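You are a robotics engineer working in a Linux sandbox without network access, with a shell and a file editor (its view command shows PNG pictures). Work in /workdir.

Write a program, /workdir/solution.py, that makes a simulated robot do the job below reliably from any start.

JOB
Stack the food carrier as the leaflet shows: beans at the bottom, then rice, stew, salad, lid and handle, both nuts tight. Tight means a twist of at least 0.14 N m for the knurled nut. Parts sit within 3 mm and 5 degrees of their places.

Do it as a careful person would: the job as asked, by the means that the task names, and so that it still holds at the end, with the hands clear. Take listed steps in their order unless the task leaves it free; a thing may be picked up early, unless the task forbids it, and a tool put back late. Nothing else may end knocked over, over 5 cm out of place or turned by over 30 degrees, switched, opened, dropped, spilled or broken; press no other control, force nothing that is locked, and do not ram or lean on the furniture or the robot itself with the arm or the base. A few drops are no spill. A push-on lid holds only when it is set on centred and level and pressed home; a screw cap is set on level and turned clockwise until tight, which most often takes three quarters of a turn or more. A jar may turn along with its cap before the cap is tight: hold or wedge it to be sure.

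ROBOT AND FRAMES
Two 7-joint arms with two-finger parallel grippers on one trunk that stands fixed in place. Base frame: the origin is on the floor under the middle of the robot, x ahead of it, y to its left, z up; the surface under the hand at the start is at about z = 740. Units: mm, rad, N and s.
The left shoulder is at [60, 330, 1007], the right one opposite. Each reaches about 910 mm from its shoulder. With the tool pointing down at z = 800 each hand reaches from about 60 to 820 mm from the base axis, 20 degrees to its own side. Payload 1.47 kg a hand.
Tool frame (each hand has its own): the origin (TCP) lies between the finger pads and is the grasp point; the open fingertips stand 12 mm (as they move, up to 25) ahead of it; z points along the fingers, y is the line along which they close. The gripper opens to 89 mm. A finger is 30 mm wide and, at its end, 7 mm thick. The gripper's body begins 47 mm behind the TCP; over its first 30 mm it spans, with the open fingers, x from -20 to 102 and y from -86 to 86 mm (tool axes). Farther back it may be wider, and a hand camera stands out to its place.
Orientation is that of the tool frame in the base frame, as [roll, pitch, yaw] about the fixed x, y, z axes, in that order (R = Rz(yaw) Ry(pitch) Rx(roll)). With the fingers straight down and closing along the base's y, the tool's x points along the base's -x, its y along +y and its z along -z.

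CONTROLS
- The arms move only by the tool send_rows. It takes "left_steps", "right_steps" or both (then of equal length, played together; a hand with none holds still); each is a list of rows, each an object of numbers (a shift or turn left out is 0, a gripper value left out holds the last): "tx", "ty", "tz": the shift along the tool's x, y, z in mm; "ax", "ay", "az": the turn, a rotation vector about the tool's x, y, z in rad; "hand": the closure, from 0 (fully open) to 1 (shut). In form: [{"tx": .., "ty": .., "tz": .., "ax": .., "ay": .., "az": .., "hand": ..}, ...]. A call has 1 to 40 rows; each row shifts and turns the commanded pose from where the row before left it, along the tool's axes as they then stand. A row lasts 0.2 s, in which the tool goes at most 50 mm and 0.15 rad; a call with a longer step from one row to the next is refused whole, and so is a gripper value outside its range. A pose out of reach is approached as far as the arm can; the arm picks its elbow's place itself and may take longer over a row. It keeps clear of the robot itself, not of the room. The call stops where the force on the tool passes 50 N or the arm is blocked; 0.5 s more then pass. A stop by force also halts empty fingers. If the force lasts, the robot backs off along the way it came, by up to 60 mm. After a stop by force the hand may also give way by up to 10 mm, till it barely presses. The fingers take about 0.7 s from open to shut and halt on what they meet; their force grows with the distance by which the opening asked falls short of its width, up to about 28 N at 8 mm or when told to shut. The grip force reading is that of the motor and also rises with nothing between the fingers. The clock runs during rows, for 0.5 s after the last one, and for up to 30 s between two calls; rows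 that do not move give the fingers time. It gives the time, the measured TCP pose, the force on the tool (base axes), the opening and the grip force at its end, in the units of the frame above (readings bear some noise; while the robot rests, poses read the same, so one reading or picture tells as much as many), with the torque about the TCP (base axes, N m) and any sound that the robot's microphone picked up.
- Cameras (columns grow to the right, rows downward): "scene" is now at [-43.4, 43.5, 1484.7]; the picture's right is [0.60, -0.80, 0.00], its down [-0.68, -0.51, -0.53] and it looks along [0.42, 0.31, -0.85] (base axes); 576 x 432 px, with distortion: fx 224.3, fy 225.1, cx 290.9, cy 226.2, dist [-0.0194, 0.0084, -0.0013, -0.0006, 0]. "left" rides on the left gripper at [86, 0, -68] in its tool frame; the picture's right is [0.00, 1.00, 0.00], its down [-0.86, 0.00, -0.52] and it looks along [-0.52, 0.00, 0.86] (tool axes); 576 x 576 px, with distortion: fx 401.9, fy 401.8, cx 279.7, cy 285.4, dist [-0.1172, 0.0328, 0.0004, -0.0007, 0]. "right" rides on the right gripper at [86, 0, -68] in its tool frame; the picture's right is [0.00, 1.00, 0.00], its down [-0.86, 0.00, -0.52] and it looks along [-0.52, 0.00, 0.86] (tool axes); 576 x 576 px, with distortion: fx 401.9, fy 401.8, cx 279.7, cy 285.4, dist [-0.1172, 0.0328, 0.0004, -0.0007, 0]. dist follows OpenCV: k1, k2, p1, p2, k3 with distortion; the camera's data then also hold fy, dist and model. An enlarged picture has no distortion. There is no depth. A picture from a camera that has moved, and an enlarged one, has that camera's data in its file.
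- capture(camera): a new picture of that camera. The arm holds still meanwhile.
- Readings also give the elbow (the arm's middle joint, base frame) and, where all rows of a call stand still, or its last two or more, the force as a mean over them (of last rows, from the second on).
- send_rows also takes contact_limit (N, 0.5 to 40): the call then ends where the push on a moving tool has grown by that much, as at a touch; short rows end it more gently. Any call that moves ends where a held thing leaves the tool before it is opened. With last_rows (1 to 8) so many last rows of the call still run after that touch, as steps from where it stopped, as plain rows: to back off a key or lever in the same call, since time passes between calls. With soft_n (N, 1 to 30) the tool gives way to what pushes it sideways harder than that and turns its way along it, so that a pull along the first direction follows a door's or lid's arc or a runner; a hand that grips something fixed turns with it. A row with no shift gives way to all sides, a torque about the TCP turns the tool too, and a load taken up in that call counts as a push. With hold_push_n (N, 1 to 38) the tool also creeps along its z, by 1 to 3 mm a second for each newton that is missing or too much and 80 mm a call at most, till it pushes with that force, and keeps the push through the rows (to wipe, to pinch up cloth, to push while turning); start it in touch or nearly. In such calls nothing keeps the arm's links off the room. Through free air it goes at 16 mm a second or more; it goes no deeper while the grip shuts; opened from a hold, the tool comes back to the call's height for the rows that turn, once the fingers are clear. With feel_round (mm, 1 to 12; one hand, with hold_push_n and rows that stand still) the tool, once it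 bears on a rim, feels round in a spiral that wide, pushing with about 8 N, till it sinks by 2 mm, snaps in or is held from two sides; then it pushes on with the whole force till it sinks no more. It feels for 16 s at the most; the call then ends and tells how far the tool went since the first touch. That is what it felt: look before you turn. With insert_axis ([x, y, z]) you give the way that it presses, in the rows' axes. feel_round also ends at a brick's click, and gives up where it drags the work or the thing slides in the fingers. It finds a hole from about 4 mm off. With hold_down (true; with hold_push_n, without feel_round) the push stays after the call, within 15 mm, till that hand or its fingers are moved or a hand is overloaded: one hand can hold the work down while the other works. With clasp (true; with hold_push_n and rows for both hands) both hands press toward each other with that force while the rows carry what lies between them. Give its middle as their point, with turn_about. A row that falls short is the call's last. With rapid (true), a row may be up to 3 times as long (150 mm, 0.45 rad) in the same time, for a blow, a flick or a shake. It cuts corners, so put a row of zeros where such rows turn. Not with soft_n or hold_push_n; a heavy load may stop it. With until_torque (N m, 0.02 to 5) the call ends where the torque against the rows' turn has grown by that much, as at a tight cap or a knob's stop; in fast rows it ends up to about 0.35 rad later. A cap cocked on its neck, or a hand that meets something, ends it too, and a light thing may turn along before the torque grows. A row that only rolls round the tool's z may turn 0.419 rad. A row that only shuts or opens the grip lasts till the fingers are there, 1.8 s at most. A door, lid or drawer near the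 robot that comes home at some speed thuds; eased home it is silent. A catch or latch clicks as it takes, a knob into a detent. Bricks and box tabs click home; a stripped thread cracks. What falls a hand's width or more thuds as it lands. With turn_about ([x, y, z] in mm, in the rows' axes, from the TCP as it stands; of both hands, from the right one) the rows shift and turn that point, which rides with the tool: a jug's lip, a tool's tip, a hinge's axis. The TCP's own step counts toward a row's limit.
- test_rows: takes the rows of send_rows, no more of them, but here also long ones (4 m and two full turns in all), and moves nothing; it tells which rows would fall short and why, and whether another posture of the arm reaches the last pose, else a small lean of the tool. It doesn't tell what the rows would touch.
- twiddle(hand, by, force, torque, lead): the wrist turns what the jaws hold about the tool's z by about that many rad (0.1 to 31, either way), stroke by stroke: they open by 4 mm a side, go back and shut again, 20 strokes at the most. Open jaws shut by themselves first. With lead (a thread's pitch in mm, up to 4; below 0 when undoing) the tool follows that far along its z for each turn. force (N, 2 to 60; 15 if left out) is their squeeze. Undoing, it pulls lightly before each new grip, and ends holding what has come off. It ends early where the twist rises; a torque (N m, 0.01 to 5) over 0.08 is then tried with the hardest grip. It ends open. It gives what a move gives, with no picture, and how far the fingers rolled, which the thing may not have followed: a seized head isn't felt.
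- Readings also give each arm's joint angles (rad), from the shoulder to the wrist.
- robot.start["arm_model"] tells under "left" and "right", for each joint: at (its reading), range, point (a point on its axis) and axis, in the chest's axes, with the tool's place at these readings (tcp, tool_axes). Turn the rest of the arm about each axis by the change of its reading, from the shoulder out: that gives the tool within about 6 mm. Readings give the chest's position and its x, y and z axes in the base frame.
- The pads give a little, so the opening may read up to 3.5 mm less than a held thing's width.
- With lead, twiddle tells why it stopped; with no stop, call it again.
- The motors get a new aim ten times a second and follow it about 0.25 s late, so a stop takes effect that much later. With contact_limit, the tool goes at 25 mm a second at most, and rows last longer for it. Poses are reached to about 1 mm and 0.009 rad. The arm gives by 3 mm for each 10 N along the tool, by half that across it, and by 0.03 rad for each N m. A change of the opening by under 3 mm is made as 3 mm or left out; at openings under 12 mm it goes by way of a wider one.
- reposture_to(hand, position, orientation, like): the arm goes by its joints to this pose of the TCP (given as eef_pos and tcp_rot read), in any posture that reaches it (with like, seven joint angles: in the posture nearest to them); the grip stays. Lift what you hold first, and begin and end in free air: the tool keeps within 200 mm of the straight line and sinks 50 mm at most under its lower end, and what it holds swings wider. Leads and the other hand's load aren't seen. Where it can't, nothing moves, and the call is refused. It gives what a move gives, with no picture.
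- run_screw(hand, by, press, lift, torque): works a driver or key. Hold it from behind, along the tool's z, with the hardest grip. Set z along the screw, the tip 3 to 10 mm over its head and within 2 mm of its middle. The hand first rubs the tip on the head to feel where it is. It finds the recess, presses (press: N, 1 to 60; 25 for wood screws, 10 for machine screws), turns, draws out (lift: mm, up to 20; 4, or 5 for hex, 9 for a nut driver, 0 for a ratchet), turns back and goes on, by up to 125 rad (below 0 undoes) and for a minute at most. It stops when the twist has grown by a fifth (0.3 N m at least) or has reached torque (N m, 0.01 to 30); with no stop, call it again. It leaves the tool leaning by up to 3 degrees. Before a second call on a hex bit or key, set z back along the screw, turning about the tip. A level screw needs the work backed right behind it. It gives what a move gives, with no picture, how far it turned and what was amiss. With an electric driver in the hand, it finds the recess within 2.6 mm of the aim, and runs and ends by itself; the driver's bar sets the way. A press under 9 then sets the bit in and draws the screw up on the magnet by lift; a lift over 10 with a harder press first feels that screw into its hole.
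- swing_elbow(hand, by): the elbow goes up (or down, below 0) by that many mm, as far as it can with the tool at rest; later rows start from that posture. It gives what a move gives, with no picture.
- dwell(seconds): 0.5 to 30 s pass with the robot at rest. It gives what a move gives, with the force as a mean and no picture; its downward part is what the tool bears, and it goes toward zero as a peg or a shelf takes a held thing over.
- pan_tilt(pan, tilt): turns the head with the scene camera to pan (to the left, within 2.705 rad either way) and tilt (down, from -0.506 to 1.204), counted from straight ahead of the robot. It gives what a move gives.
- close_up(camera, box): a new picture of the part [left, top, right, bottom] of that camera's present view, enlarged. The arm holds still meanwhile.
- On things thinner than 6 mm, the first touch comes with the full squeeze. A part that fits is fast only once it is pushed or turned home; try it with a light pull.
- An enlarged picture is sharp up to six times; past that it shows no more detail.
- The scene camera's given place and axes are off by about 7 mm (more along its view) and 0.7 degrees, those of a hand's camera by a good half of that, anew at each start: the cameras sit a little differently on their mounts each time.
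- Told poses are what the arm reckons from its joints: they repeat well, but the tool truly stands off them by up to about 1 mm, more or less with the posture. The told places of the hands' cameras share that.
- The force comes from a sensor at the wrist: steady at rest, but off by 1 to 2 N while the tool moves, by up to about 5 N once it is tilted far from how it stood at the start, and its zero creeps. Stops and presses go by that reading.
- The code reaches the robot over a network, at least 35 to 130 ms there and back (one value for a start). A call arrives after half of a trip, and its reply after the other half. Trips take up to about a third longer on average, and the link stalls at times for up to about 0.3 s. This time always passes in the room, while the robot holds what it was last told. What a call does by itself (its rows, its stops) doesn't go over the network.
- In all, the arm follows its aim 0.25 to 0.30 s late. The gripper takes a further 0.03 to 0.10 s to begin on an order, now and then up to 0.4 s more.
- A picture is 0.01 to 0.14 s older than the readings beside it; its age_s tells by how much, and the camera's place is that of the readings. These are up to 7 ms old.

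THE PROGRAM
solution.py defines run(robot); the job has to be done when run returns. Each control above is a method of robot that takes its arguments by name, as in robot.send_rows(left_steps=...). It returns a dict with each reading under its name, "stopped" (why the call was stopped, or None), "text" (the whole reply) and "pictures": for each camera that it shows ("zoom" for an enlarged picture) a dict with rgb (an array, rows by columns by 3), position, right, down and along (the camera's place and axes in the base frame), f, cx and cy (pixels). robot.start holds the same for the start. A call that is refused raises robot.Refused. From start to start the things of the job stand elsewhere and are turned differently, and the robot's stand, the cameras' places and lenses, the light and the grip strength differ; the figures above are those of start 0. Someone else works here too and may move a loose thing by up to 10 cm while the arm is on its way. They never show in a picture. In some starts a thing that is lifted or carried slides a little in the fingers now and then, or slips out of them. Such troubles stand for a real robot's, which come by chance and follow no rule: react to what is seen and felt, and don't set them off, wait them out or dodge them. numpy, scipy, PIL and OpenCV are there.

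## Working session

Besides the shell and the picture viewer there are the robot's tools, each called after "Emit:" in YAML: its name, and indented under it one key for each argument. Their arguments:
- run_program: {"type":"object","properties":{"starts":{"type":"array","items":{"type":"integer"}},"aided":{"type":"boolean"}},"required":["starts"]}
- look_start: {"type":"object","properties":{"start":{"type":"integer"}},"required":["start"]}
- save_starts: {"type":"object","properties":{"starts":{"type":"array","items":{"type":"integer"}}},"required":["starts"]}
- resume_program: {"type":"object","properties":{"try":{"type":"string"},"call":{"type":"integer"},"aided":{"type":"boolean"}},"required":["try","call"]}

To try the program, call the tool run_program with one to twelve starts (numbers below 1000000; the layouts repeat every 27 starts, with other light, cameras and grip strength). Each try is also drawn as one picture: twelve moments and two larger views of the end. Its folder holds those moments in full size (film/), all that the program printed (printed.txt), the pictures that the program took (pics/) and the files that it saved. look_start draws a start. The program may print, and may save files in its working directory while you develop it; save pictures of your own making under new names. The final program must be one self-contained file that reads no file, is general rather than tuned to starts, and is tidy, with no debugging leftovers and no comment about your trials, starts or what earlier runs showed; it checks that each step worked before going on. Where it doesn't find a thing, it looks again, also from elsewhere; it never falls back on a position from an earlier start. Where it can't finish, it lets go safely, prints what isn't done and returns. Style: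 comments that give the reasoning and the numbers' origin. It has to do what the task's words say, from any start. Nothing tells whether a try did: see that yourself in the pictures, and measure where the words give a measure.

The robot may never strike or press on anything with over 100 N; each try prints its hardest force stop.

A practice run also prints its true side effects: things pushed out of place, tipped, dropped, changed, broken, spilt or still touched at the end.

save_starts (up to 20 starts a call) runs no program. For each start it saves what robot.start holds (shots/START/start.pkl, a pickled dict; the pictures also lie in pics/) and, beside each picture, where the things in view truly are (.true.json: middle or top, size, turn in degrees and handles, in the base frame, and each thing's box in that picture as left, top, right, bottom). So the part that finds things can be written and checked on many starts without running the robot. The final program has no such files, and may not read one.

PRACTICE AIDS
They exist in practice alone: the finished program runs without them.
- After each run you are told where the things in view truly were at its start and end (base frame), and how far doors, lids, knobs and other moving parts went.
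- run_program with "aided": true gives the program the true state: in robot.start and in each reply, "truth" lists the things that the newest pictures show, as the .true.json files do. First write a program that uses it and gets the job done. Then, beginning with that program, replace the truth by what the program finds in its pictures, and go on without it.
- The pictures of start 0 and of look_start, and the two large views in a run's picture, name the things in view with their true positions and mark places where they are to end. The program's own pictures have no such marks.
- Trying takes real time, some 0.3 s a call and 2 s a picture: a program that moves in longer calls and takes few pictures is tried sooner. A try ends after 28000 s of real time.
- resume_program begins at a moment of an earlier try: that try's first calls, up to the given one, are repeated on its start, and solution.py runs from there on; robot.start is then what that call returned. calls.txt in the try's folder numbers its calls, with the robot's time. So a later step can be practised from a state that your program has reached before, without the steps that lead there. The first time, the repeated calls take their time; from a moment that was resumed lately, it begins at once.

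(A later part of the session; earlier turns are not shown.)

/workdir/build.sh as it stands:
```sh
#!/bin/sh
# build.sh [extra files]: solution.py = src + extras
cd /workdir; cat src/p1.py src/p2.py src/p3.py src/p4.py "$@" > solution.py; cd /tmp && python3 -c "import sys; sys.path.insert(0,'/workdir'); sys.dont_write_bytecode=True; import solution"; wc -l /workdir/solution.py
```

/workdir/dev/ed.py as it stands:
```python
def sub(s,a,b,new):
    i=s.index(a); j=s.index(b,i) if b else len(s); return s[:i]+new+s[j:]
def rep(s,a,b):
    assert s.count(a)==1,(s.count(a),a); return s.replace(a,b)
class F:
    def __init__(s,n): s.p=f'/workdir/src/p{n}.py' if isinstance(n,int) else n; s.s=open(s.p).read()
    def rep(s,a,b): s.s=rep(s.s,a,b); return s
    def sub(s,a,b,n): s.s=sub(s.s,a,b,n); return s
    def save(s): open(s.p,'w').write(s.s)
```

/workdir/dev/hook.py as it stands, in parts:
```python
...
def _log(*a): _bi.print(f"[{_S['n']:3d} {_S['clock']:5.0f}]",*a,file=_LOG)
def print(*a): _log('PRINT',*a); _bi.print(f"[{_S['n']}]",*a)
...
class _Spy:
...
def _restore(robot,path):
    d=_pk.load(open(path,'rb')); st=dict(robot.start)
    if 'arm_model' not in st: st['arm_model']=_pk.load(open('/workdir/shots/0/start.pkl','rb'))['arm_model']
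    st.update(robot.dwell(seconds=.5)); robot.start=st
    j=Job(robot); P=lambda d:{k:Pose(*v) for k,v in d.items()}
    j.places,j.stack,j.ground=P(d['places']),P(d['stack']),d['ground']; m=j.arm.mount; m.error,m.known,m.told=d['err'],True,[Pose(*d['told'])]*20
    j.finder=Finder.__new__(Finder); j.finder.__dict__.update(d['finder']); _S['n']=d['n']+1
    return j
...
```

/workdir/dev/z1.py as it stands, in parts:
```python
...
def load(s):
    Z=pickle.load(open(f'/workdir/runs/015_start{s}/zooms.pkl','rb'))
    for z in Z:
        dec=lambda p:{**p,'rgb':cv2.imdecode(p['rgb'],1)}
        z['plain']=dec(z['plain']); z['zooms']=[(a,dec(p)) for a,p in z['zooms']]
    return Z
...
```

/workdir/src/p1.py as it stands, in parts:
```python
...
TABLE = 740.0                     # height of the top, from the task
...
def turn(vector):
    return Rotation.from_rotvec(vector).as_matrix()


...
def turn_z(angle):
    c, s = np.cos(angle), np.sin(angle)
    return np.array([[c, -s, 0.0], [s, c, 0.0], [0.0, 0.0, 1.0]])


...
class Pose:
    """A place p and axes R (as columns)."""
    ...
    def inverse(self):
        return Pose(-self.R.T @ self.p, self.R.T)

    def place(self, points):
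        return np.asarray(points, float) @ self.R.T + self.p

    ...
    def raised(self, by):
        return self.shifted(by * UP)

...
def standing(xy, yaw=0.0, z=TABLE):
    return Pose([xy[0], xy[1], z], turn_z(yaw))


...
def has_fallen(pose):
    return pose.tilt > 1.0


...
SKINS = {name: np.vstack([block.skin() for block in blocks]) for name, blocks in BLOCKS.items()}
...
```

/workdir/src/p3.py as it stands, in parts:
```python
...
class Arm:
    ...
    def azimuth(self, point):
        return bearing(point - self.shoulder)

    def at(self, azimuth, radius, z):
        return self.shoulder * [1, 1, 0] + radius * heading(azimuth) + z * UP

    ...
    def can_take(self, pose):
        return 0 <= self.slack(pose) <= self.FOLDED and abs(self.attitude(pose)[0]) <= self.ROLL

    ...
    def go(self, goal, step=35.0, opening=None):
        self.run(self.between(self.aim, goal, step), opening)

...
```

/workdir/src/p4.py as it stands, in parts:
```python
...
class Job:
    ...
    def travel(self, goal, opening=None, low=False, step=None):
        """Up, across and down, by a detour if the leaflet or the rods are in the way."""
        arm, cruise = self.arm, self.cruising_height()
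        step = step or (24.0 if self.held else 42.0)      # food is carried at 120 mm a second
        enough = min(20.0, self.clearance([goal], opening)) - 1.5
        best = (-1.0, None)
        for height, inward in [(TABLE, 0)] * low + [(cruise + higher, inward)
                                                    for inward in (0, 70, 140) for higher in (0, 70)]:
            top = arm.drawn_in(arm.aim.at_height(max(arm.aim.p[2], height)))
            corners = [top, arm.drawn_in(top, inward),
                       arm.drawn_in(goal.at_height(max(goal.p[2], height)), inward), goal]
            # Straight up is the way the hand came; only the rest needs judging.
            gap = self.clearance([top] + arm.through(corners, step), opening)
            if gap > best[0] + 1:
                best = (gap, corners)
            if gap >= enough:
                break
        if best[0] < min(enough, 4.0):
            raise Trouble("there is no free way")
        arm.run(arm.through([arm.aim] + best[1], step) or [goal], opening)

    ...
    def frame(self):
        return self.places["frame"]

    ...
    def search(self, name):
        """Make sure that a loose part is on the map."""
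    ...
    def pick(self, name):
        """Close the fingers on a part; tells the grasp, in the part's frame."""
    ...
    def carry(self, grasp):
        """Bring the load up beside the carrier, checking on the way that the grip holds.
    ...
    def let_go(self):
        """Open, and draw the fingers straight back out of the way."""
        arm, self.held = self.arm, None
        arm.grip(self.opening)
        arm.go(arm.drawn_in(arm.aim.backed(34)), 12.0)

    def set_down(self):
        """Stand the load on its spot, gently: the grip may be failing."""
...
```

Emit:
run_program:
  starts: [60,61,62,63,64,65]
  aided: true

```text
start 60: the program crashed; ended at 300 s after 209 calls; force stops 0; side effects: none; picture: runs/017_start60/film.png
truly, at the start (base frame, mm): carrier frame middle [579.0, 486.0, 843.0], turned -42.0 degrees; black bean pan middle [427.0, 140.0, 763.0], turned 106.0 degrees; white rice pan middle [615.0, 694.0, 763.0], turned -87.0 degrees; red stew pan middle [430.0, 723.0, 763.0], turned 113.0 degrees; green salad pan middle [598.0, 217.0, 763.0], turned -89.0 degrees; carrier lid middle [653.0, 901.0, 751.0], turned -66.0 degrees; carrying handle middle [438.0, 496.0, 764.0], turned -94.0 degrees; knurled nut middle [536.0, 84.0, 748.0], turned -8.0 degrees; knurled nut middle [601.0, 54.0, 748.0], turned -141.0 degrees
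truly, at the end (base frame, mm): carrier frame middle [579.0, 486.0, 843.0], turned -42.0 degrees; black bean pan middle [580.0, 485.0, 768.0], turned 138.0 degrees; white rice pan middle [579.0, 487.0, 808.0], turned -42.0 degrees; red stew pan middle [580.0, 486.0, 848.0], turned -41.0 degrees; green salad pan middle [580.0, 485.0, 888.0], turned -42.0 degrees; carrier lid middle [580.0, 485.0, 916.0], turned -88.0 degrees; carrying handle middle [438.0, 496.0, 764.0], turned -94.0 degrees; knurled nut middle [536.0, 84.0, 748.0], turned -8.0 degrees; knurled nut middle [601.0, 54.0, 748.0], turned -141.0 degrees; food carrier leaflet middle [803.0, 491.0, 873.0], turned -89.0 degrees; washing-up liquid middle [1000.0, 470.0, 1012.0], turned 90.0 degrees
[60] rice: stopped in row 11 (left hand): the held thing left the tool
[102] stew: stopped in row 5 (left hand): the held thing left the tool
Traceback (most recent call last):
  File "solution.py", line 1913, in run
    try: _run(_Spy(robot))
         ~~~~^^^^^^^^^^^^^
  File "solution.py", line 1839, in run
    step()
    ~~~~^^
  File "solution.py", line 1837, in <lambda>
    for step in (lambda: other.go(aside, 45.0), lambda: job.work(done), job.withdraw):
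                                                        ~~~~~~~~^^^^^^
  File "solution.py", line 1821, in work
    if self.assemble(name):
       ~~~~~~~~~~~~~^^^^^^
  File "solution.py", line 1926, in _f
    try: _log('TOPPLE',k); _topple(j,[1,-1,1,-1][k],[0,0,22,-22][k])
                           ~~~~~~~^^^^^^^^^^^^^^^^^^^^^^^^^^^^^^^^^^
  File "solution.py", line 1921, in _topple
    j.travel(a.posed(p-32*d,roll),0.); a.go(a.posed(p+14*d,roll),4.); a.go(a.aim.raised(60),20.)
    ~~~~~~~~^^^^^^^^^^^^^^^^^^^^^^^^^
  File "solution.py", line 1185, in travel
    arm.run(arm.through([arm.aim] + best[1], step) or [goal], opening)
                        ~~~~~~~~~~^~~~~~~~~
TypeError: can only concatenate list (not "NoneType") to list

start 61: the program ran to its end; ended at 644 s after 436 calls; force stops 0; side effects: none; picture: runs/017_start61/film.png
truly, at the start (base frame, mm): carrier frame middle [546.0, 496.0, 843.0], turned -88.0 degrees; black bean pan middle [445.0, 256.0, 763.0], turned 171.0 degrees; white rice pan middle [610.0, 695.0, 763.0], turned -90.0 degrees; red stew pan middle [422.0, 805.0, 763.0], turned -117.0 degrees; green salad pan middle [610.0, 265.0, 763.0], turned -90.0 degrees; carrier lid middle [640.0, 915.0, 751.0], turned 123.0 degrees; carrying handle middle [410.0, 449.0, 764.0], turned 60.0 degrees; knurled nut middle [593.0, 128.0, 748.0], turned -33.0 degrees; knurled nut middle [690.0, 20.0, 748.0], turned -120.0 degrees; food carrier leaflet middle [799.0, 527.0, 873.0], turned -94.0 degrees
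truly, at the end (base frame, mm): carrier frame middle [546.0, 496.0, 843.0], turned -89.0 degrees; black bean pan middle [546.0, 496.0, 768.0], turned -89.0 degrees; white rice pan middle [547.0, 497.0, 808.0], turned -89.0 degrees; red stew pan middle [547.0, 497.0, 848.0], turned -89.0 degrees; green salad pan middle [547.0, 496.0, 888.0], turned -89.0 degrees; carrier lid middle [547.0, 496.0, 916.0], turned 142.0 degrees; carrying handle middle [546.0, 497.0, 952.0], turned 91.0 degrees; knurled nut middle [547.0, 424.0, 942.0], turned -4.0 degrees; knurled nut middle [545.0, 568.0, 942.0], turned -77.0 degrees
[436] The carrier is stacked and both nuts are tight.

start 62: the program crashed; ended at 274 s after 183 calls; force stops 0; side effects: none; picture: runs/017_start62/film.png
truly, at the start (base frame, mm): carrier frame middle [652.0, 371.0, 843.0], turned 93.0 degrees; black bean pan middle [560.0, 146.0, 763.0], turned 89.0 degrees; white rice pan middle [727.0, 577.0, 763.0], turned -96.0 degrees; red stew pan middle [557.0, 636.0, 763.0], turned -82.0 degrees; green salad pan middle [709.0, 174.0, 763.0], turned -84.0 degrees; carrier lid middle [639.0, 830.0, 751.0], turned 45.0 degrees; carrying handle middle [530.0, 386.0, 764.0], turned -99.0 degrees; knurled nut middle [609.0, -37.0, 748.0], turned -144.0 degrees; knurled nut middle [742.0, 51.0, 748.0], turned -90.0 degrees
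truly, at the end (base frame, mm): carrier frame middle [652.0, 371.0, 843.0], turned 93.0 degrees; black bean pan middle [654.0, 372.0, 768.0], turned 93.0 degrees; white rice pan middle [653.0, 373.0, 808.0], turned -87.0 degrees; red stew pan middle [653.0, 371.0, 848.0], turned -88.0 degrees; green salad pan middle [653.0, 371.0, 888.0], turned -87.0 degrees; carrier lid middle [653.0, 371.0, 917.0], turned -37.0 degrees; carrying handle middle [530.0, 386.0, 764.0], turned -99.0 degrees; knurled nut middle [609.0, -37.0, 748.0], turned -144.0 degrees; knurled nut middle [742.0, 51.0, 748.0], turned -90.0 degrees; food carrier leaflet middle [914.0, 389.0, 873.0], turned -89.0 degrees
Traceback (most recent call last):
  File "solution.py", line 1913, in run
    try: _run(_Spy(robot))
         ~~~~^^^^^^^^^^^^^
  File "solution.py", line 1839, in run
    step()
    ~~~~^^
  File "solution.py", line 1837, in <lambda>
    for step in (lambda: other.go(aside, 45.0), lambda: job.work(done), job.withdraw):
                                                        ~~~~~~~~^^^^^^
  File "solution.py", line 1821, in work
    if self.assemble(name):
       ~~~~~~~~~~~~~^^^^^^
  File "solution.py", line 1926, in _f
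    try: _log('TOPPLE',k); _topple(j,[1,-1,1,-1][k],[0,0,22,-22][k])
                           ~~~~~~~^^^^^^^^^^^^^^^^^^^^^^^^^^^^^^^^^^
  File "solution.py", line 1921, in _topple
    j.travel(a.posed(p-32*d,roll),0.); a.go(a.posed(p+14*d,roll),4.); a.go(a.aim.raised(60),20.)
    ~~~~~~~~^^^^^^^^^^^^^^^^^^^^^^^^^
  File "solution.py", line 1185, in travel
    arm.run(arm.through([arm.aim] + best[1], step) or [goal], opening)
                        ~~~~~~~~~~^~~~~~~~~
TypeError: can only concatenate list (not "NoneType") to list

start 63: the program crashed; ended at 296 s after 193 calls; force stops 0; side effects: none; picture: runs/017_start63/film.png
truly, at the start (base frame, mm): carrier frame middle [607.0, 401.0, 843.0], turned 2.0 degrees; black bean pan middle [477.0, 188.0, 763.0], turned -92.0 degrees; white rice pan middle [676.0, 649.0, 763.0], turned -83.0 degrees; red stew pan middle [485.0, 672.0, 763.0], turned -129.0 degrees; green salad pan middle [671.0, 233.0, 763.0], turned -85.0 degrees; carrier lid middle [531.0, 852.0, 751.0], turned 178.0 degrees; carrying handle middle [464.0, 393.0, 764.0], turned 97.0 degrees; knurled nut middle [582.0, 109.0, 748.0], turned -45.0 degrees; knurled nut middle [662.0, -13.0, 748.0], turned 175.0 degrees
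truly, at the end (base frame, mm): carrier frame middle [607.0, 402.0, 843.0], turned 3.0 degrees; black bean pan middle [605.0, 402.0, 768.0], turned 3.0 degrees; white rice pan middle [606.0, 402.0, 808.0], turned -178.0 degrees; red stew pan middle [607.0, 401.0, 848.0], turned -177.0 degrees; green salad pan middle [607.0, 401.0, 888.0], turned 3.0 degrees; carrier lid middle [607.0, 402.0, 916.0], turned 137.0 degrees; carrying handle middle [464.0, 393.0, 764.0], turned 97.0 degrees; knurled nut middle [582.0, 109.0, 748.0], turned -45.0 degrees; knurled nut middle [662.0, -13.0, 748.0], turned 175.0 degrees; food carrier leaflet middle [858.0, 430.0, 873.0], turned -90.0 degrees; washing-up liquid middle [1050.0, 420.0, 1012.0], turned 90.0 degrees
[29] beans: stopped in row 8 (left hand): the held thing left the tool
[39] beans: the beans isn't where it was
Traceback (most recent call last):
  File "solution.py", line 1913, in run
    try: _run(_Spy(robot))
         ~~~~^^^^^^^^^^^^^
  File "solution.py", line 1839, in run
    step()
    ~~~~^^
  File "solution.py", line 1837, in <lambda>
    for step in (lambda: other.go(aside, 45.0), lambda: job.work(done), job.withdraw):
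                                                        ~~~~~~~~^^^^^^
  File "solution.py", line 1821, in work
    if self.assemble(name):
       ~~~~~~~~~~~~~^^^^^^
  File "solution.py", line 1926, in _f
    try: _log('TOPPLE',k); _topple(j,[1,-1,1,-1][k],[0,0,22,-22][k])
                           ~~~~~~~^^^^^^^^^^^^^^^^^^^^^^^^^^^^^^^^^^
  File "solution.py", line 1921, in _topple
    j.travel(a.posed(p-32*d,roll),0.); a.go(a.posed(p+14*d,roll),4.); a.go(a.aim.raised(60),20.)
    ~~~~~~~~^^^^^^^^^^^^^^^^^^^^^^^^^
  File "solution.py", line 1185, in travel
    arm.run(arm.through([arm.aim] + best[1], step) or [goal], opening)
                        ~~~~~~~~~~^~~~~~~~~
TypeError: can only concatenate list (not "NoneType") to list

start 64: the program ran to its end; ended at 640 s after 446 calls; force stops 0; side effects: none; picture: runs/017_start64/film.png
truly, at the start (base frame, mm): carrier frame middle [703.0, 447.0, 843.0], turned -75.0 degrees; black bean pan middle [526.0, 191.0, 763.0], turned 101.0 degrees; white rice pan middle [704.0, 657.0, 763.0], turned -86.0 degrees; red stew pan middle [560.0, 796.0, 763.0], turned -90.0 degrees; green salad pan middle [701.0, 213.0, 763.0], turned -92.0 degrees; carrier lid middle [724.0, 849.0, 751.0], turned 133.0 degrees; carrying handle middle [506.0, 474.0, 764.0], turned -74.0 degrees; knurled nut middle [752.0, -11.0, 748.0], turned 130.0 degrees; knurled nut middle [719.0, 80.0, 748.0], turned -130.0 degrees
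truly, at the end (base frame, mm): carrier frame middle [703.0, 446.0, 843.0], turned -76.0 degrees; black bean pan middle [705.0, 445.0, 768.0], turned 104.0 degrees; white rice pan middle [703.0, 446.0, 808.0], turned -76.0 degrees; red stew pan middle [704.0, 446.0, 848.0], turned -76.0 degrees; green salad pan middle [703.0, 446.0, 888.0], turned -76.0 degrees; carrier lid middle [703.0, 446.0, 916.0], turned 151.0 degrees; carrying handle middle [703.0, 445.0, 952.0], turned 104.0 degrees; knurled nut middle [721.0, 376.0, 942.0], turned -108.0 degrees; knurled nut middle [686.0, 516.0, 942.0], turned -92.0 degrees
[446] The carrier is stacked and both nuts are tight.

start 65: the program crashed; ended at 266 s after 175 calls; force stops 0; side effects: none; picture: runs/017_start65/film.png
truly, at the start (base frame, mm): carrier frame middle [692.0, 372.0, 843.0], turned -82.0 degrees; black bean pan middle [505.0, 133.0, 763.0], turned 121.0 degrees; white rice pan middle [715.0, 598.0, 763.0], turned -82.0 degrees; red stew pan middle [563.0, 640.0, 763.0], turned -84.0 degrees; green salad pan middle [704.0, 177.0, 763.0], turned -92.0 degrees; carrier lid middle [794.0, 793.0, 751.0], turned -24.0 degrees; carrying handle middle [559.0, 443.0, 764.0], turned -97.0 degrees; knurled nut middle [531.0, -26.0, 748.0], turned -110.0 degrees; knurled nut middle [715.0, 6.0, 748.0], turned 163.0 degrees
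truly, at the end (base frame, mm): carrier frame middle [693.0, 372.0, 843.0], turned -81.0 degrees; black bean pan middle [694.0, 372.0, 768.0], turned 99.0 degrees; white rice pan middle [693.0, 372.0, 808.0], turned -81.0 degrees; red stew pan middle [693.0, 372.0, 848.0], turned -82.0 degrees; green salad pan middle [693.0, 372.0, 888.0], turned -81.0 degrees; carrier lid middle [694.0, 373.0, 916.0], turned -6.0 degrees; carrying handle middle [559.0, 443.0, 764.0], turned -97.0 degrees; knurled nut middle [531.0, -26.0, 748.0], turned -110.0 degrees; knurled nut middle [715.0, 6.0, 748.0], turned 163.0 degrees; food carrier leaflet middle [908.0, 380.0, 873.0], turned -90.0 degrees; washing-up liquid middle [1100.0, 370.0, 1012.0], turned 90.0 degrees
Traceback (most recent call last):
  File "solution.py", line 1913, in run
    try: _run(_Spy(robot))
         ~~~~^^^^^^^^^^^^^
  File "solution.py", line 1839, in run
    step()
    ~~~~^^
  File "solution.py", line 1837, in <lambda>
    for step in (lambda: other.go(aside, 45.0), lambda: job.work(done), job.withdraw):
                                                        ~~~~~~~~^^^^^^
  File "solution.py", line 1821, in work
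    if self.assemble(name):
       ~~~~~~~~~~~~~^^^^^^
  File "solution.py", line 1926, in _f
    try: _log('TOPPLE',k); _topple(j,[1,-1,1,-1][k],[0,0,22,-22][k])
                           ~~~~~~~^^^^^^^^^^^^^^^^^^^^^^^^^^^^^^^^^^
  File "solution.py", line 1921, in _topple
    j.travel(a.posed(p-32*d,roll),0.); a.go(a.posed(p+14*d,roll),4.); a.go(a.aim.raised(60),20.)
    ~~~~~~~~^^^^^^^^^^^^^^^^^^^^^^^^^
  File "solution.py", line 1185, in travel
    arm.run(arm.through([arm.aim] + best[1], step) or [goal], opening)
                        ~~~~~~~~~~^~~~~~~~~
TypeError: can only concatenate list (not "NoneType") to list
```

```bash
cd /workdir; for s in 61 64; do sed -n '/TOPPLE/,/>> sight_rod/p' runs/017_start$s/log.txt | sed 's/frame(.*lid([^)]*)//; s/ nut(.*//' | grep -v "fit refresh leaf" | cut -c1-160 | head -75; echo; done
```

```text
[189   279] TOPPLE 1
[189   279] >> search handle
[190   283] send_rows 12  [436.9, 432.6, 801.8] J7 -0.874 F [-0.1, -0.1, -0.2] M [0.01, -0.01, -0.01] w 0.0 
[191   286] send_rows 13  [397.8, 456.1, 802.4] J7 -0.841 F [0.5, -0.4, -0.2] M [0.06, 0.01, 0.0] w 0.0 
[192   288] send_rows 4  [397.5, 456.1, 862.3] J7 -0.792 F [-0.5, -0.1, -0.1] M [0.01, -0.06, 0.0] w 0.0 
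[192   288] >> assemble handle
[192   288] >> search handle
[193   292] send_rows 16  [485.8, 725.1, 1119.2] J7 0.028 F [0.0, -0.5, 0.6] M [0.03, 0.03, 0.02] w 88.8 
[194   292]    truth  handle(378,469,740,y58,t0)
[195   298] send_rows 10  [633.9, 415.5, 1119.3] J7 0.012 F [-0.1, -0.2, 0.6] M [0.02, 0.03, 0.01] w 88.8 
[196   298]    truth  handle(378,469,740,y58,t0)
[196   298] >> pick handle
[197   303] send_rows 9  [377.3, 468.8, 989.7] J7 0.67 F [-0.1, -0.2, -0.2] M [0.02, 0.0, 0.0] w 35.5 
[198   303]    truth  handle(378,469,740,y58,t0)
[199   305] send_rows 5  [377.4, 469.0, 827.3] J7 0.641 F [0.0, -0.1, 0.2] M [0.0, 0.0, -0.01] w 35.5 
[200   305]    truth  handle(378,469,740,y58,t0)
[200   305]    fit pick handle q0.95 s1.00 at [377.7 468.3 740.1] yaw58.2 tilt0.0 d [ 0.1 -0.2  0.1] [0.  0.  0.1] ov91
[201   306] send_rows 2  [378.4, 468.4, 816.6] J7 0.637 F [0.0, 0.0, -0.2] M [0.0, 0.0, 0.0] w 35.5 
[202   308] send_rows 6 {'contact_limit': 4.0} [378.4, 468.3, 786.6] J7 0.613 F [-0.2, -0.3, -0.3] M [0.03, -0.03, -0.01] w 35.5 
[203   309] send_rows 1  [378.4, 468.4, 786.7] J7 0.613 F [-0.2, 0.0, -0.1] M [0.0, -0.03, 0.0] w 35.5 
[204   310] send_rows 1  [378.5, 468.4, 786.7] J7 0.613 F [-0.2, -0.1, 0.3] M [-0.06, -0.01, 0.0] w 15.5 
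[204   310] >> carry
[205   312] send_rows 5  [378.3, 468.6, 803.5] J7 0.628 F [-0.1, -0.1, -1.8] M [0.01, -0.01, 0.0] w 15.5 
[206   312]    truth  handle(378,469,757,y58,t0)
[206   312]    fit see_load handle q0.88 s0.68 at [377.9 468.2 756.8] yaw58.1 tilt0.1 d [-0.3 -0.3  0.8] [-0.   0.  -0.1] ov92
[207   314] send_rows 6  [441.9, 375.6, 802.1] J7 1.473 F [-0.4, 0.2, -1.9] M [-0.04, -0.07, 0.0] w 15.5 
[208   314]    truth  handle(442,375,755,y91,t0)
[208   314]    fit see_load handle q0.86 s0.68 at [441.5 375.1 755.4] yaw91.3 tilt0.1 d [-0.1 -0.  -0. ] [0.  0.1 0.1] ov93
[209   317] send_rows 12  [441.4, 375.1, 1006.2] J7 1.48 F [-0.2, -0.5, -2.0] M [0.07, -0.02, 0.01] w 15.5 
[210   317]    truth  handle(441,375,960,y91,t0)
[210   317]    fit see_load handle q0.90 s0.68 at [440.9 374.7 959.5] yaw91.3 tilt0.1 d [-0.   0.1  0. ] [0.1 0.  0. ] ov94
[210   317] >> sight_rod

[177   260] TOPPLE 0
[177   260] >> search handle
[178   264] send_rows 12  [475.0, 465.4, 802.9] J7 -0.164 F [-0.7, 0.6, 0.1] M [-0.09, -0.11, 0.01] w 0.0 
[179   267] send_rows 13  [519.3, 477.5, 803.1] J7 -0.211 F [-0.6, 0.5, 0.1] M [-0.08, -0.08, 0.01] w 0.0 
[180   268] send_rows 4  [519.4, 477.6, 863.2] J7 -0.133 F [-0.4, 0.3, 0.0] M [-0.05, -0.05, 0.01] w 0.0 
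[180   268] >> assemble handle
[180   268] >> search handle
[181   272] send_rows 13  [483.9, 725.3, 1121.0] J7 0.061 F [-0.4, 0.4, -0.2] M [-0.05, -0.05, -0.05] w 88.8 
[182   272]    truth  handle(541,485,740,y-73,t0)
[183   278] send_rows 10  [633.3, 415.7, 1119.1] J7 0.033 F [-0.5, 0.5, -0.1] M [-0.08, -0.06, -0.04] w 88.8 
[184   278]    truth  handle(541,485,740,y-73,t0)
[184   278] >> pick handle
[185   284] send_rows 14  [540.9, 484.6, 990.0] J7 1.51 F [-0.6, 0.6, 0.7] M [-0.11, -0.08, 0.01] w 36.0 
[186   284]    truth  handle(541,485,740,y-73,t0)
[187   286] send_rows 5  [540.4, 484.2, 827.2] J7 1.368 F [-0.4, 0.1, 0.1] M [-0.04, -0.07, 0.0] w 36.0 
[188   286]    truth  handle(541,485,740,y-73,t0)
[188   286]    fit pick handle q0.96 s1.00 at [541.7 484.3 740.3] yaw106.6 tilt0.0 d [-0.1  0.1  0.3] [ 0.   0.  -0.1] ov75
[189   287] send_rows 2  [541.0, 484.4, 817.5] J7 1.356 F [-0.6, 0.6, 0.3] M [-0.1, -0.08, 0.0] w 36.0 
[190   289] send_rows 6 {'contact_limit': 4.0} [540.9, 484.4, 787.7] J7 1.321 F [-0.5, 0.5, 0.3] M [-0.09, -0.08, 0.01] w 36.0 
[191   289] send_rows 1  [540.8, 484.3, 787.8] J7 1.321 F [-0.7, 0.5, 0.3] M [-0.09, -0.1, 0.01] w 36.0 
[192   291] send_rows 1  [540.9, 484.2, 787.8] J7 1.333 F [-0.6, 0.2, 0.5] M [-0.19, -0.16, -0.01] w 15.5 
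[192   291] >> carry
[193   292] send_rows 5  [541.0, 484.3, 803.7] J7 1.351 F [-0.7, 0.4, -1.7] M [-0.07, -0.09, 0.0] w 15.5 
[194   292]    truth  handle(541,485,756,y-73,t0)
[194   292]    fit see_load handle q0.94 s0.68 at [540.9 484.7 755.9] yaw106.7 tilt0.1 d [ 0.   0.6 -0.4] [-0.3 -0.3 -0.1] ov76
[195   300] send_rows 34  [545.5, 469.8, 1007.4] J7 -1.613 F [-0.5, 0.7, -1.7] M [-0.12, -0.07, 0.01] w 15.5 
[196   300]    truth  handle(546,469,959,y105,t0)
[196   300]    fit see_load handle q0.93 s0.68 at [545.8 468.8 960. ] yaw-74.7 tilt0.3 d [-0.  -0.2  0.1] [-0.1  0.   0. ] ov77
[196   300] >> sight_rod
```

```bash
cd /workdir/dev && python3 - <<'E'
from ed import *
F(4).rep("best = (-1.0, None)\n        for height","best = (-np.inf, None)\n        for height").rep("if best[0] < min(enough, 4.0):","if best[0] < np.clip(enough, 0.5, 4.0):").save()
E
cat > e8.py <<'E'

# ---- experiment (resume): lay the handle on its side, then let the program right it
def _lay(j,roll):
    a=j.arm; j.search('handle'); j.pick('handle'); a.go(a.aim.raised(20),5.)
    spot=a.at(a.azimuth(j.frame.p)-.5,500,TABLE); d=a.azimuth(spot)+roll
    for flip in (0,np.pi):
        P=standing(spot,d+np.pi/2)@Pose([0,0,0],turn([.9,0,0])@turn_z(flip)); P=P.raised(TABLE+4-P.place(SKINS['handle'])[:,2].min())
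        T=P@j.in_hand.inverse()
        if a.can_take(T): break
    j.travel(T.raised(40)); a.go(T,8.); j.last_seen=spot; j.let_go()
def run(robot):
    r=_Spy(robot); j=_restore(r,STATE)
    try:
        for roll in ROLLS:
            _log('LAY',roll); _lay(j,roll)
            for _ in range(5):
                try:
                    if j.held: j.set_down()
                    j.search('handle')
                    if not has_fallen(j.places['handle']): break
                    j.carry(j.pick('handle')); j.set_down()
                except Trouble as t: print(t)
            print('roll',roll,'tilt',j.places['handle'].tilt)
    except Exception: _log(_tb.format_exc()); raise
E
echo "STATE='/workdir/runs/016_start54/state_handle.pkl'; ROLLS=(0,3.1,1.5,-2.2)" > e8p.py; cd ..; ./build.sh dev/hook.py dev/e8.py dev/e8p.py; python3 -c "
import pickle;print(pickle.load(open('runs/016_start54/state_handle.pkl','rb'))['n'])"; sed -n '150,165p' runs/016_start54/calls.txt | cut -c1-80; grep -n "assemble handle" runs/016_start54/log.txt
```

```text
1939 /workdir/solution.py
158
150 233.4 s send_rows
151 233.5 s capture
152 236.5 s send_rows
153 237.5 s send_rows
154 239.1 s send_rows
155 241.5 s send_rows
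156 241.6 s capture
157 241.7 s close_up
158 241.8 s close_up
159 244.9 s send_rows
160 244.9 s capture
161 246.6 s send_rows
162 246.6 s capture
163 247.7 s send_rows
164 249.5 s send_rows
165 250.3 s send_rows
286:[158   242] >> assemble handle
```

Emit:
resume_program:
  try: "016_start54"
  call: 158
  aided: true

```text
start 54: the program crashed; ended at 271 s after 18 calls; force stops 0; side effects: lc handle is still touched; picture: runs/018_start54/film.png
truly, at the start (base frame, mm): carrier frame middle [669.0, 446.0, 843.0], turned -78.0 degrees; black bean pan middle [467.0, 199.0, 763.0], turned 95.0 degrees; white rice pan middle [668.0, 672.0, 763.0], turned -77.0 degrees; red stew pan middle [485.0, 685.0, 763.0], turned -89.0 degrees; green salad pan middle [657.0, 195.0, 763.0], turned -102.0 degrees; carrier lid middle [518.0, 860.0, 751.0], turned 179.0 degrees; carrying handle middle [520.0, 471.0, 764.0], turned 98.0 degrees; knurled nut middle [566.0, 64.0, 748.0], turned -106.0 degrees; knurled nut middle [640.0, 27.0, 748.0], turned -41.0 degrees
truly, at the end (base frame, mm): carrier frame middle [669.0, 446.0, 843.0], turned -78.0 degrees; black bean pan middle [670.0, 447.0, 768.0], turned 102.0 degrees; white rice pan middle [670.0, 447.0, 808.0], turned -78.0 degrees; red stew pan middle [670.0, 447.0, 848.0], turned -78.0 degrees; green salad pan middle [669.0, 446.0, 888.0], turned -78.0 degrees; carrier lid middle [669.0, 446.0, 916.0], turned -174.0 degrees; carrying handle middle [511.0, 185.0, 894.0], turned -108.0 degrees; knurled nut middle [566.0, 64.0, 748.0], turned -106.0 degrees; knurled nut middle [640.0, 27.0, 748.0], turned -41.0 degrees; food carrier leaflet middle [858.0, 430.0, 873.0], turned -90.0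 degrees
Traceback (most recent call last):
  File "solution.py", line 1929, in run
    _log('LAY',roll); _lay(j,roll)
                      ~~~~^^^^^^^^
  File "solution.py", line 1924, in _lay
    j.travel(T.raised(40)); a.go(T,8.); j.last_seen=spot; j.let_go()
    ~~~~~~~~^^^^^^^^^^^^^^
  File "solution.py", line 1185, in travel
    arm.run(arm.through([arm.aim] + best[1], step) or [goal], opening)
    ~~~~~~~^^^^^^^^^^^^^^^^^^^^^^^^^^^^^^^^^^^^^^^^^^^^^^^^^^^^^^^^^^^
  File "solution.py", line 1071, in run
    raise Trouble("the arm doesn't get to its aim")
<run_path>.Trouble: the arm doesn't get to its aim
```

```bash
cd /workdir; tail -40 runs/018_start54/log.txt; cat dev/e8.py dev/e8p.py; wc -l src/*
```

```text
[  1   243] dwell 0 {'seconds': 0.5} [644.9, 439.5, 1009.9] J7 0.005 F [-0.3, -0.3, -0.2] M [0.05, -0.03, -0.01] w 61.4 
[159   243] LAY 0
[159   243] >> search handle
[159   243] >> pick handle
[160   246] send_rows 12  [519.3, 471.9, 990.4] J7 1.412 F [0.3, -0.1, -0.1] M [0.03, 0.04, 0.0] w 35.5 
[161   246]    truth frame(669,446,740,y-78,t0) beans(670,447,745,y102,t0) rice(670,447,785,y-78,t0) stew(670,447,825,y-78,t0) salad(669,446,865,y-78,t0) lid(669,446,905,y-174,t0) handle(520,471,740,y98,t0) nut(566,64,740,y-106,t0) nut(640,27,740,y-41,t0)
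[162   248] send_rows 5  [519.5, 470.8, 827.2] J7 1.358 F [0.3, -0.5, 0.1] M [0.08, 0.05, -0.02] w 35.5 
[163   248]    truth frame(669,446,740,y-78,t0) beans(670,447,745,y102,t0) rice(670,447,785,y-78,t0) stew(670,447,825,y-78,t0) salad(669,446,865,y-78,t0) lid(669,446,905,y-174,t0) handle(520,471,740,y98,t0) nut(566,64,740,y-106,t0) nut(640,27,740,y-41,t0)
[163   248]    fit pick handle q0.92 s1.00 at [519.8 470.6 740.1] yaw98.3 tilt0.0 d [ 0.  -0.5  0.1] [ 0.   0.  -0.1] ov0
[164   249] send_rows 2  [519.4, 470.8, 817.6] J7 1.351 F [-0.2, -0.5, 0.1] M [0.08, -0.02, 0.0] w 35.5 
[165   250] send_rows 6 {'contact_limit': 4.0} [519.3, 470.4, 787.5] J7 1.333 F [-0.1, -0.7, -0.2] M [0.11, -0.01, 0.0] w 35.5 
[166   251] send_rows 1  [519.3, 470.4, 787.6] J7 1.332 F [-0.3, -0.4, -0.2] M [0.08, -0.04, 0.0] w 35.5 
[167   252] send_rows 1  [519.3, 470.4, 787.8] J7 1.332 F [0.0, -0.5, -0.1] M [0.07, -0.02, 0.0] w 15.5 
[168   254] send_rows 5  [519.7, 471.1, 807.4] J7 1.344 F [0.0, -0.6, -1.7] M [0.08, 0.01, -0.02] w 15.5 
[169   263] send_rows 40  [513.2, 183.3, 967.2] J7 -1.557 F [1.1, 0.2, -1.9] M [-0.02, 0.09, 0.06] w 15.5 
[170   264] send_rows 8  [523.1, 180.0, 935.4] J7 -1.559 F [1.1, -0.4, -2.0] M [0.03, 0.1, 0.0] w 15.5 
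[171   265] dwell 0 {'seconds': 1.0} [523.1, 180.1, 935.4] J7 -1.559 F [1.1, 0.1, -2.1] M [-0.01, 0.09, 0.04] w 15.5 
[172   266] send_rows 8  [525.4, 179.2, 928.0] J7 -1.564 F [1.1, -0.1, -1.9] M [0.0, 0.07, 0.03] w 15.5 
[173   268] dwell 0 {'seconds': 1.0} [525.1, 179.5, 927.2] J7 -1.562 F [1.2, 0.0, -2.0] M [0.0, 0.1, 0.04] w 15.5 
[174   269] send_rows 7  [526.7, 179.3, 918.0] J7 -1.567 F [0.7, -0.2, -2.3] M [0.02, 0.08, -0.02] w 15.5 
[175   270] dwell 0 {'seconds': 1.0} [526.9, 179.3, 917.8] J7 -1.567 F [0.9, -0.2, -2.3] M [0.02, 0.09, 0.01] w 15.5 
[176   271] send_rows 7  [528.7, 178.0, 909.2] J7 -1.578 F [0.9, -0.3, -2.7] M [0.04, 0.13, -0.01] w 15.5 
[176   271] Traceback (most recent call last):
  File "solution.py", line 1929, in run
    _log('LAY',roll); _lay(j,roll)
                      ~~~~^^^^^^^^
  File "solution.py", line 1924, in _lay
    j.travel(T.raised(40)); a.go(T,8.); j.last_seen=spot; j.let_go()
    ~~~~~~~~^^^^^^^^^^^^^^
  File "solution.py", line 1185, in travel
    arm.run(arm.through([arm.aim] + best[1], step) or [goal], opening)
    ~~~~~~~^^^^^^^^^^^^^^^^^^^^^^^^^^^^^^^^^^^^^^^^^^^^^^^^^^^^^^^^^^^
  File "solution.py", line 1071, in run
    raise Trouble("the arm doesn't get to its aim")
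<run_path>.Trouble: the arm doesn't get to its aim


# ---- experiment (resume): lay the handle on its side, then let the program right it
def _lay(j,roll):
    a=j.arm; j.search('handle'); j.pick('handle'); a.go(a.aim.raised(20),5.)
    spot=a.at(a.azimuth(j.frame.p)-.5,500,TABLE); d=a.azimuth(spot)+roll
    for flip in (0,np.pi):
        P=standing(spot,d+np.pi/2)@Pose([0,0,0],turn([.9,0,0])@turn_z(flip)); P=P.raised(TABLE+4-P.place(SKINS['handle'])[:,2].min())
        T=P@j.in_hand.inverse()
        if a.can_take(T): break
    j.travel(T.raised(40)); a.go(T,8.); j.last_seen=spot; j.let_go()
def run(robot):
    r=_Spy(robot); j=_restore(r,STATE)
    try:
        for roll in ROLLS:
            _log('LAY',roll); _lay(j,roll)
            for _ in range(5):
                try:
                    if j.held: j.set_down()
                    j.search('handle')
                    if not has_fallen(j.places['handle']): break
                    j.carry(j.pick('handle')); j.set_down()
                except Trouble as t: print(t)
            print('roll',roll,'tilt',j.places['handle'].tilt)
    except Exception: _log(_tb.format_exc()); raise
STATE='/workdir/runs/016_start54/state_handle.pkl'; ROLLS=(0,3.1,1.5,-2.2)
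  396 src/p1.py
  521 src/p2.py
  187 src/p3.py
  739 src/p4.py
 1843 total
```

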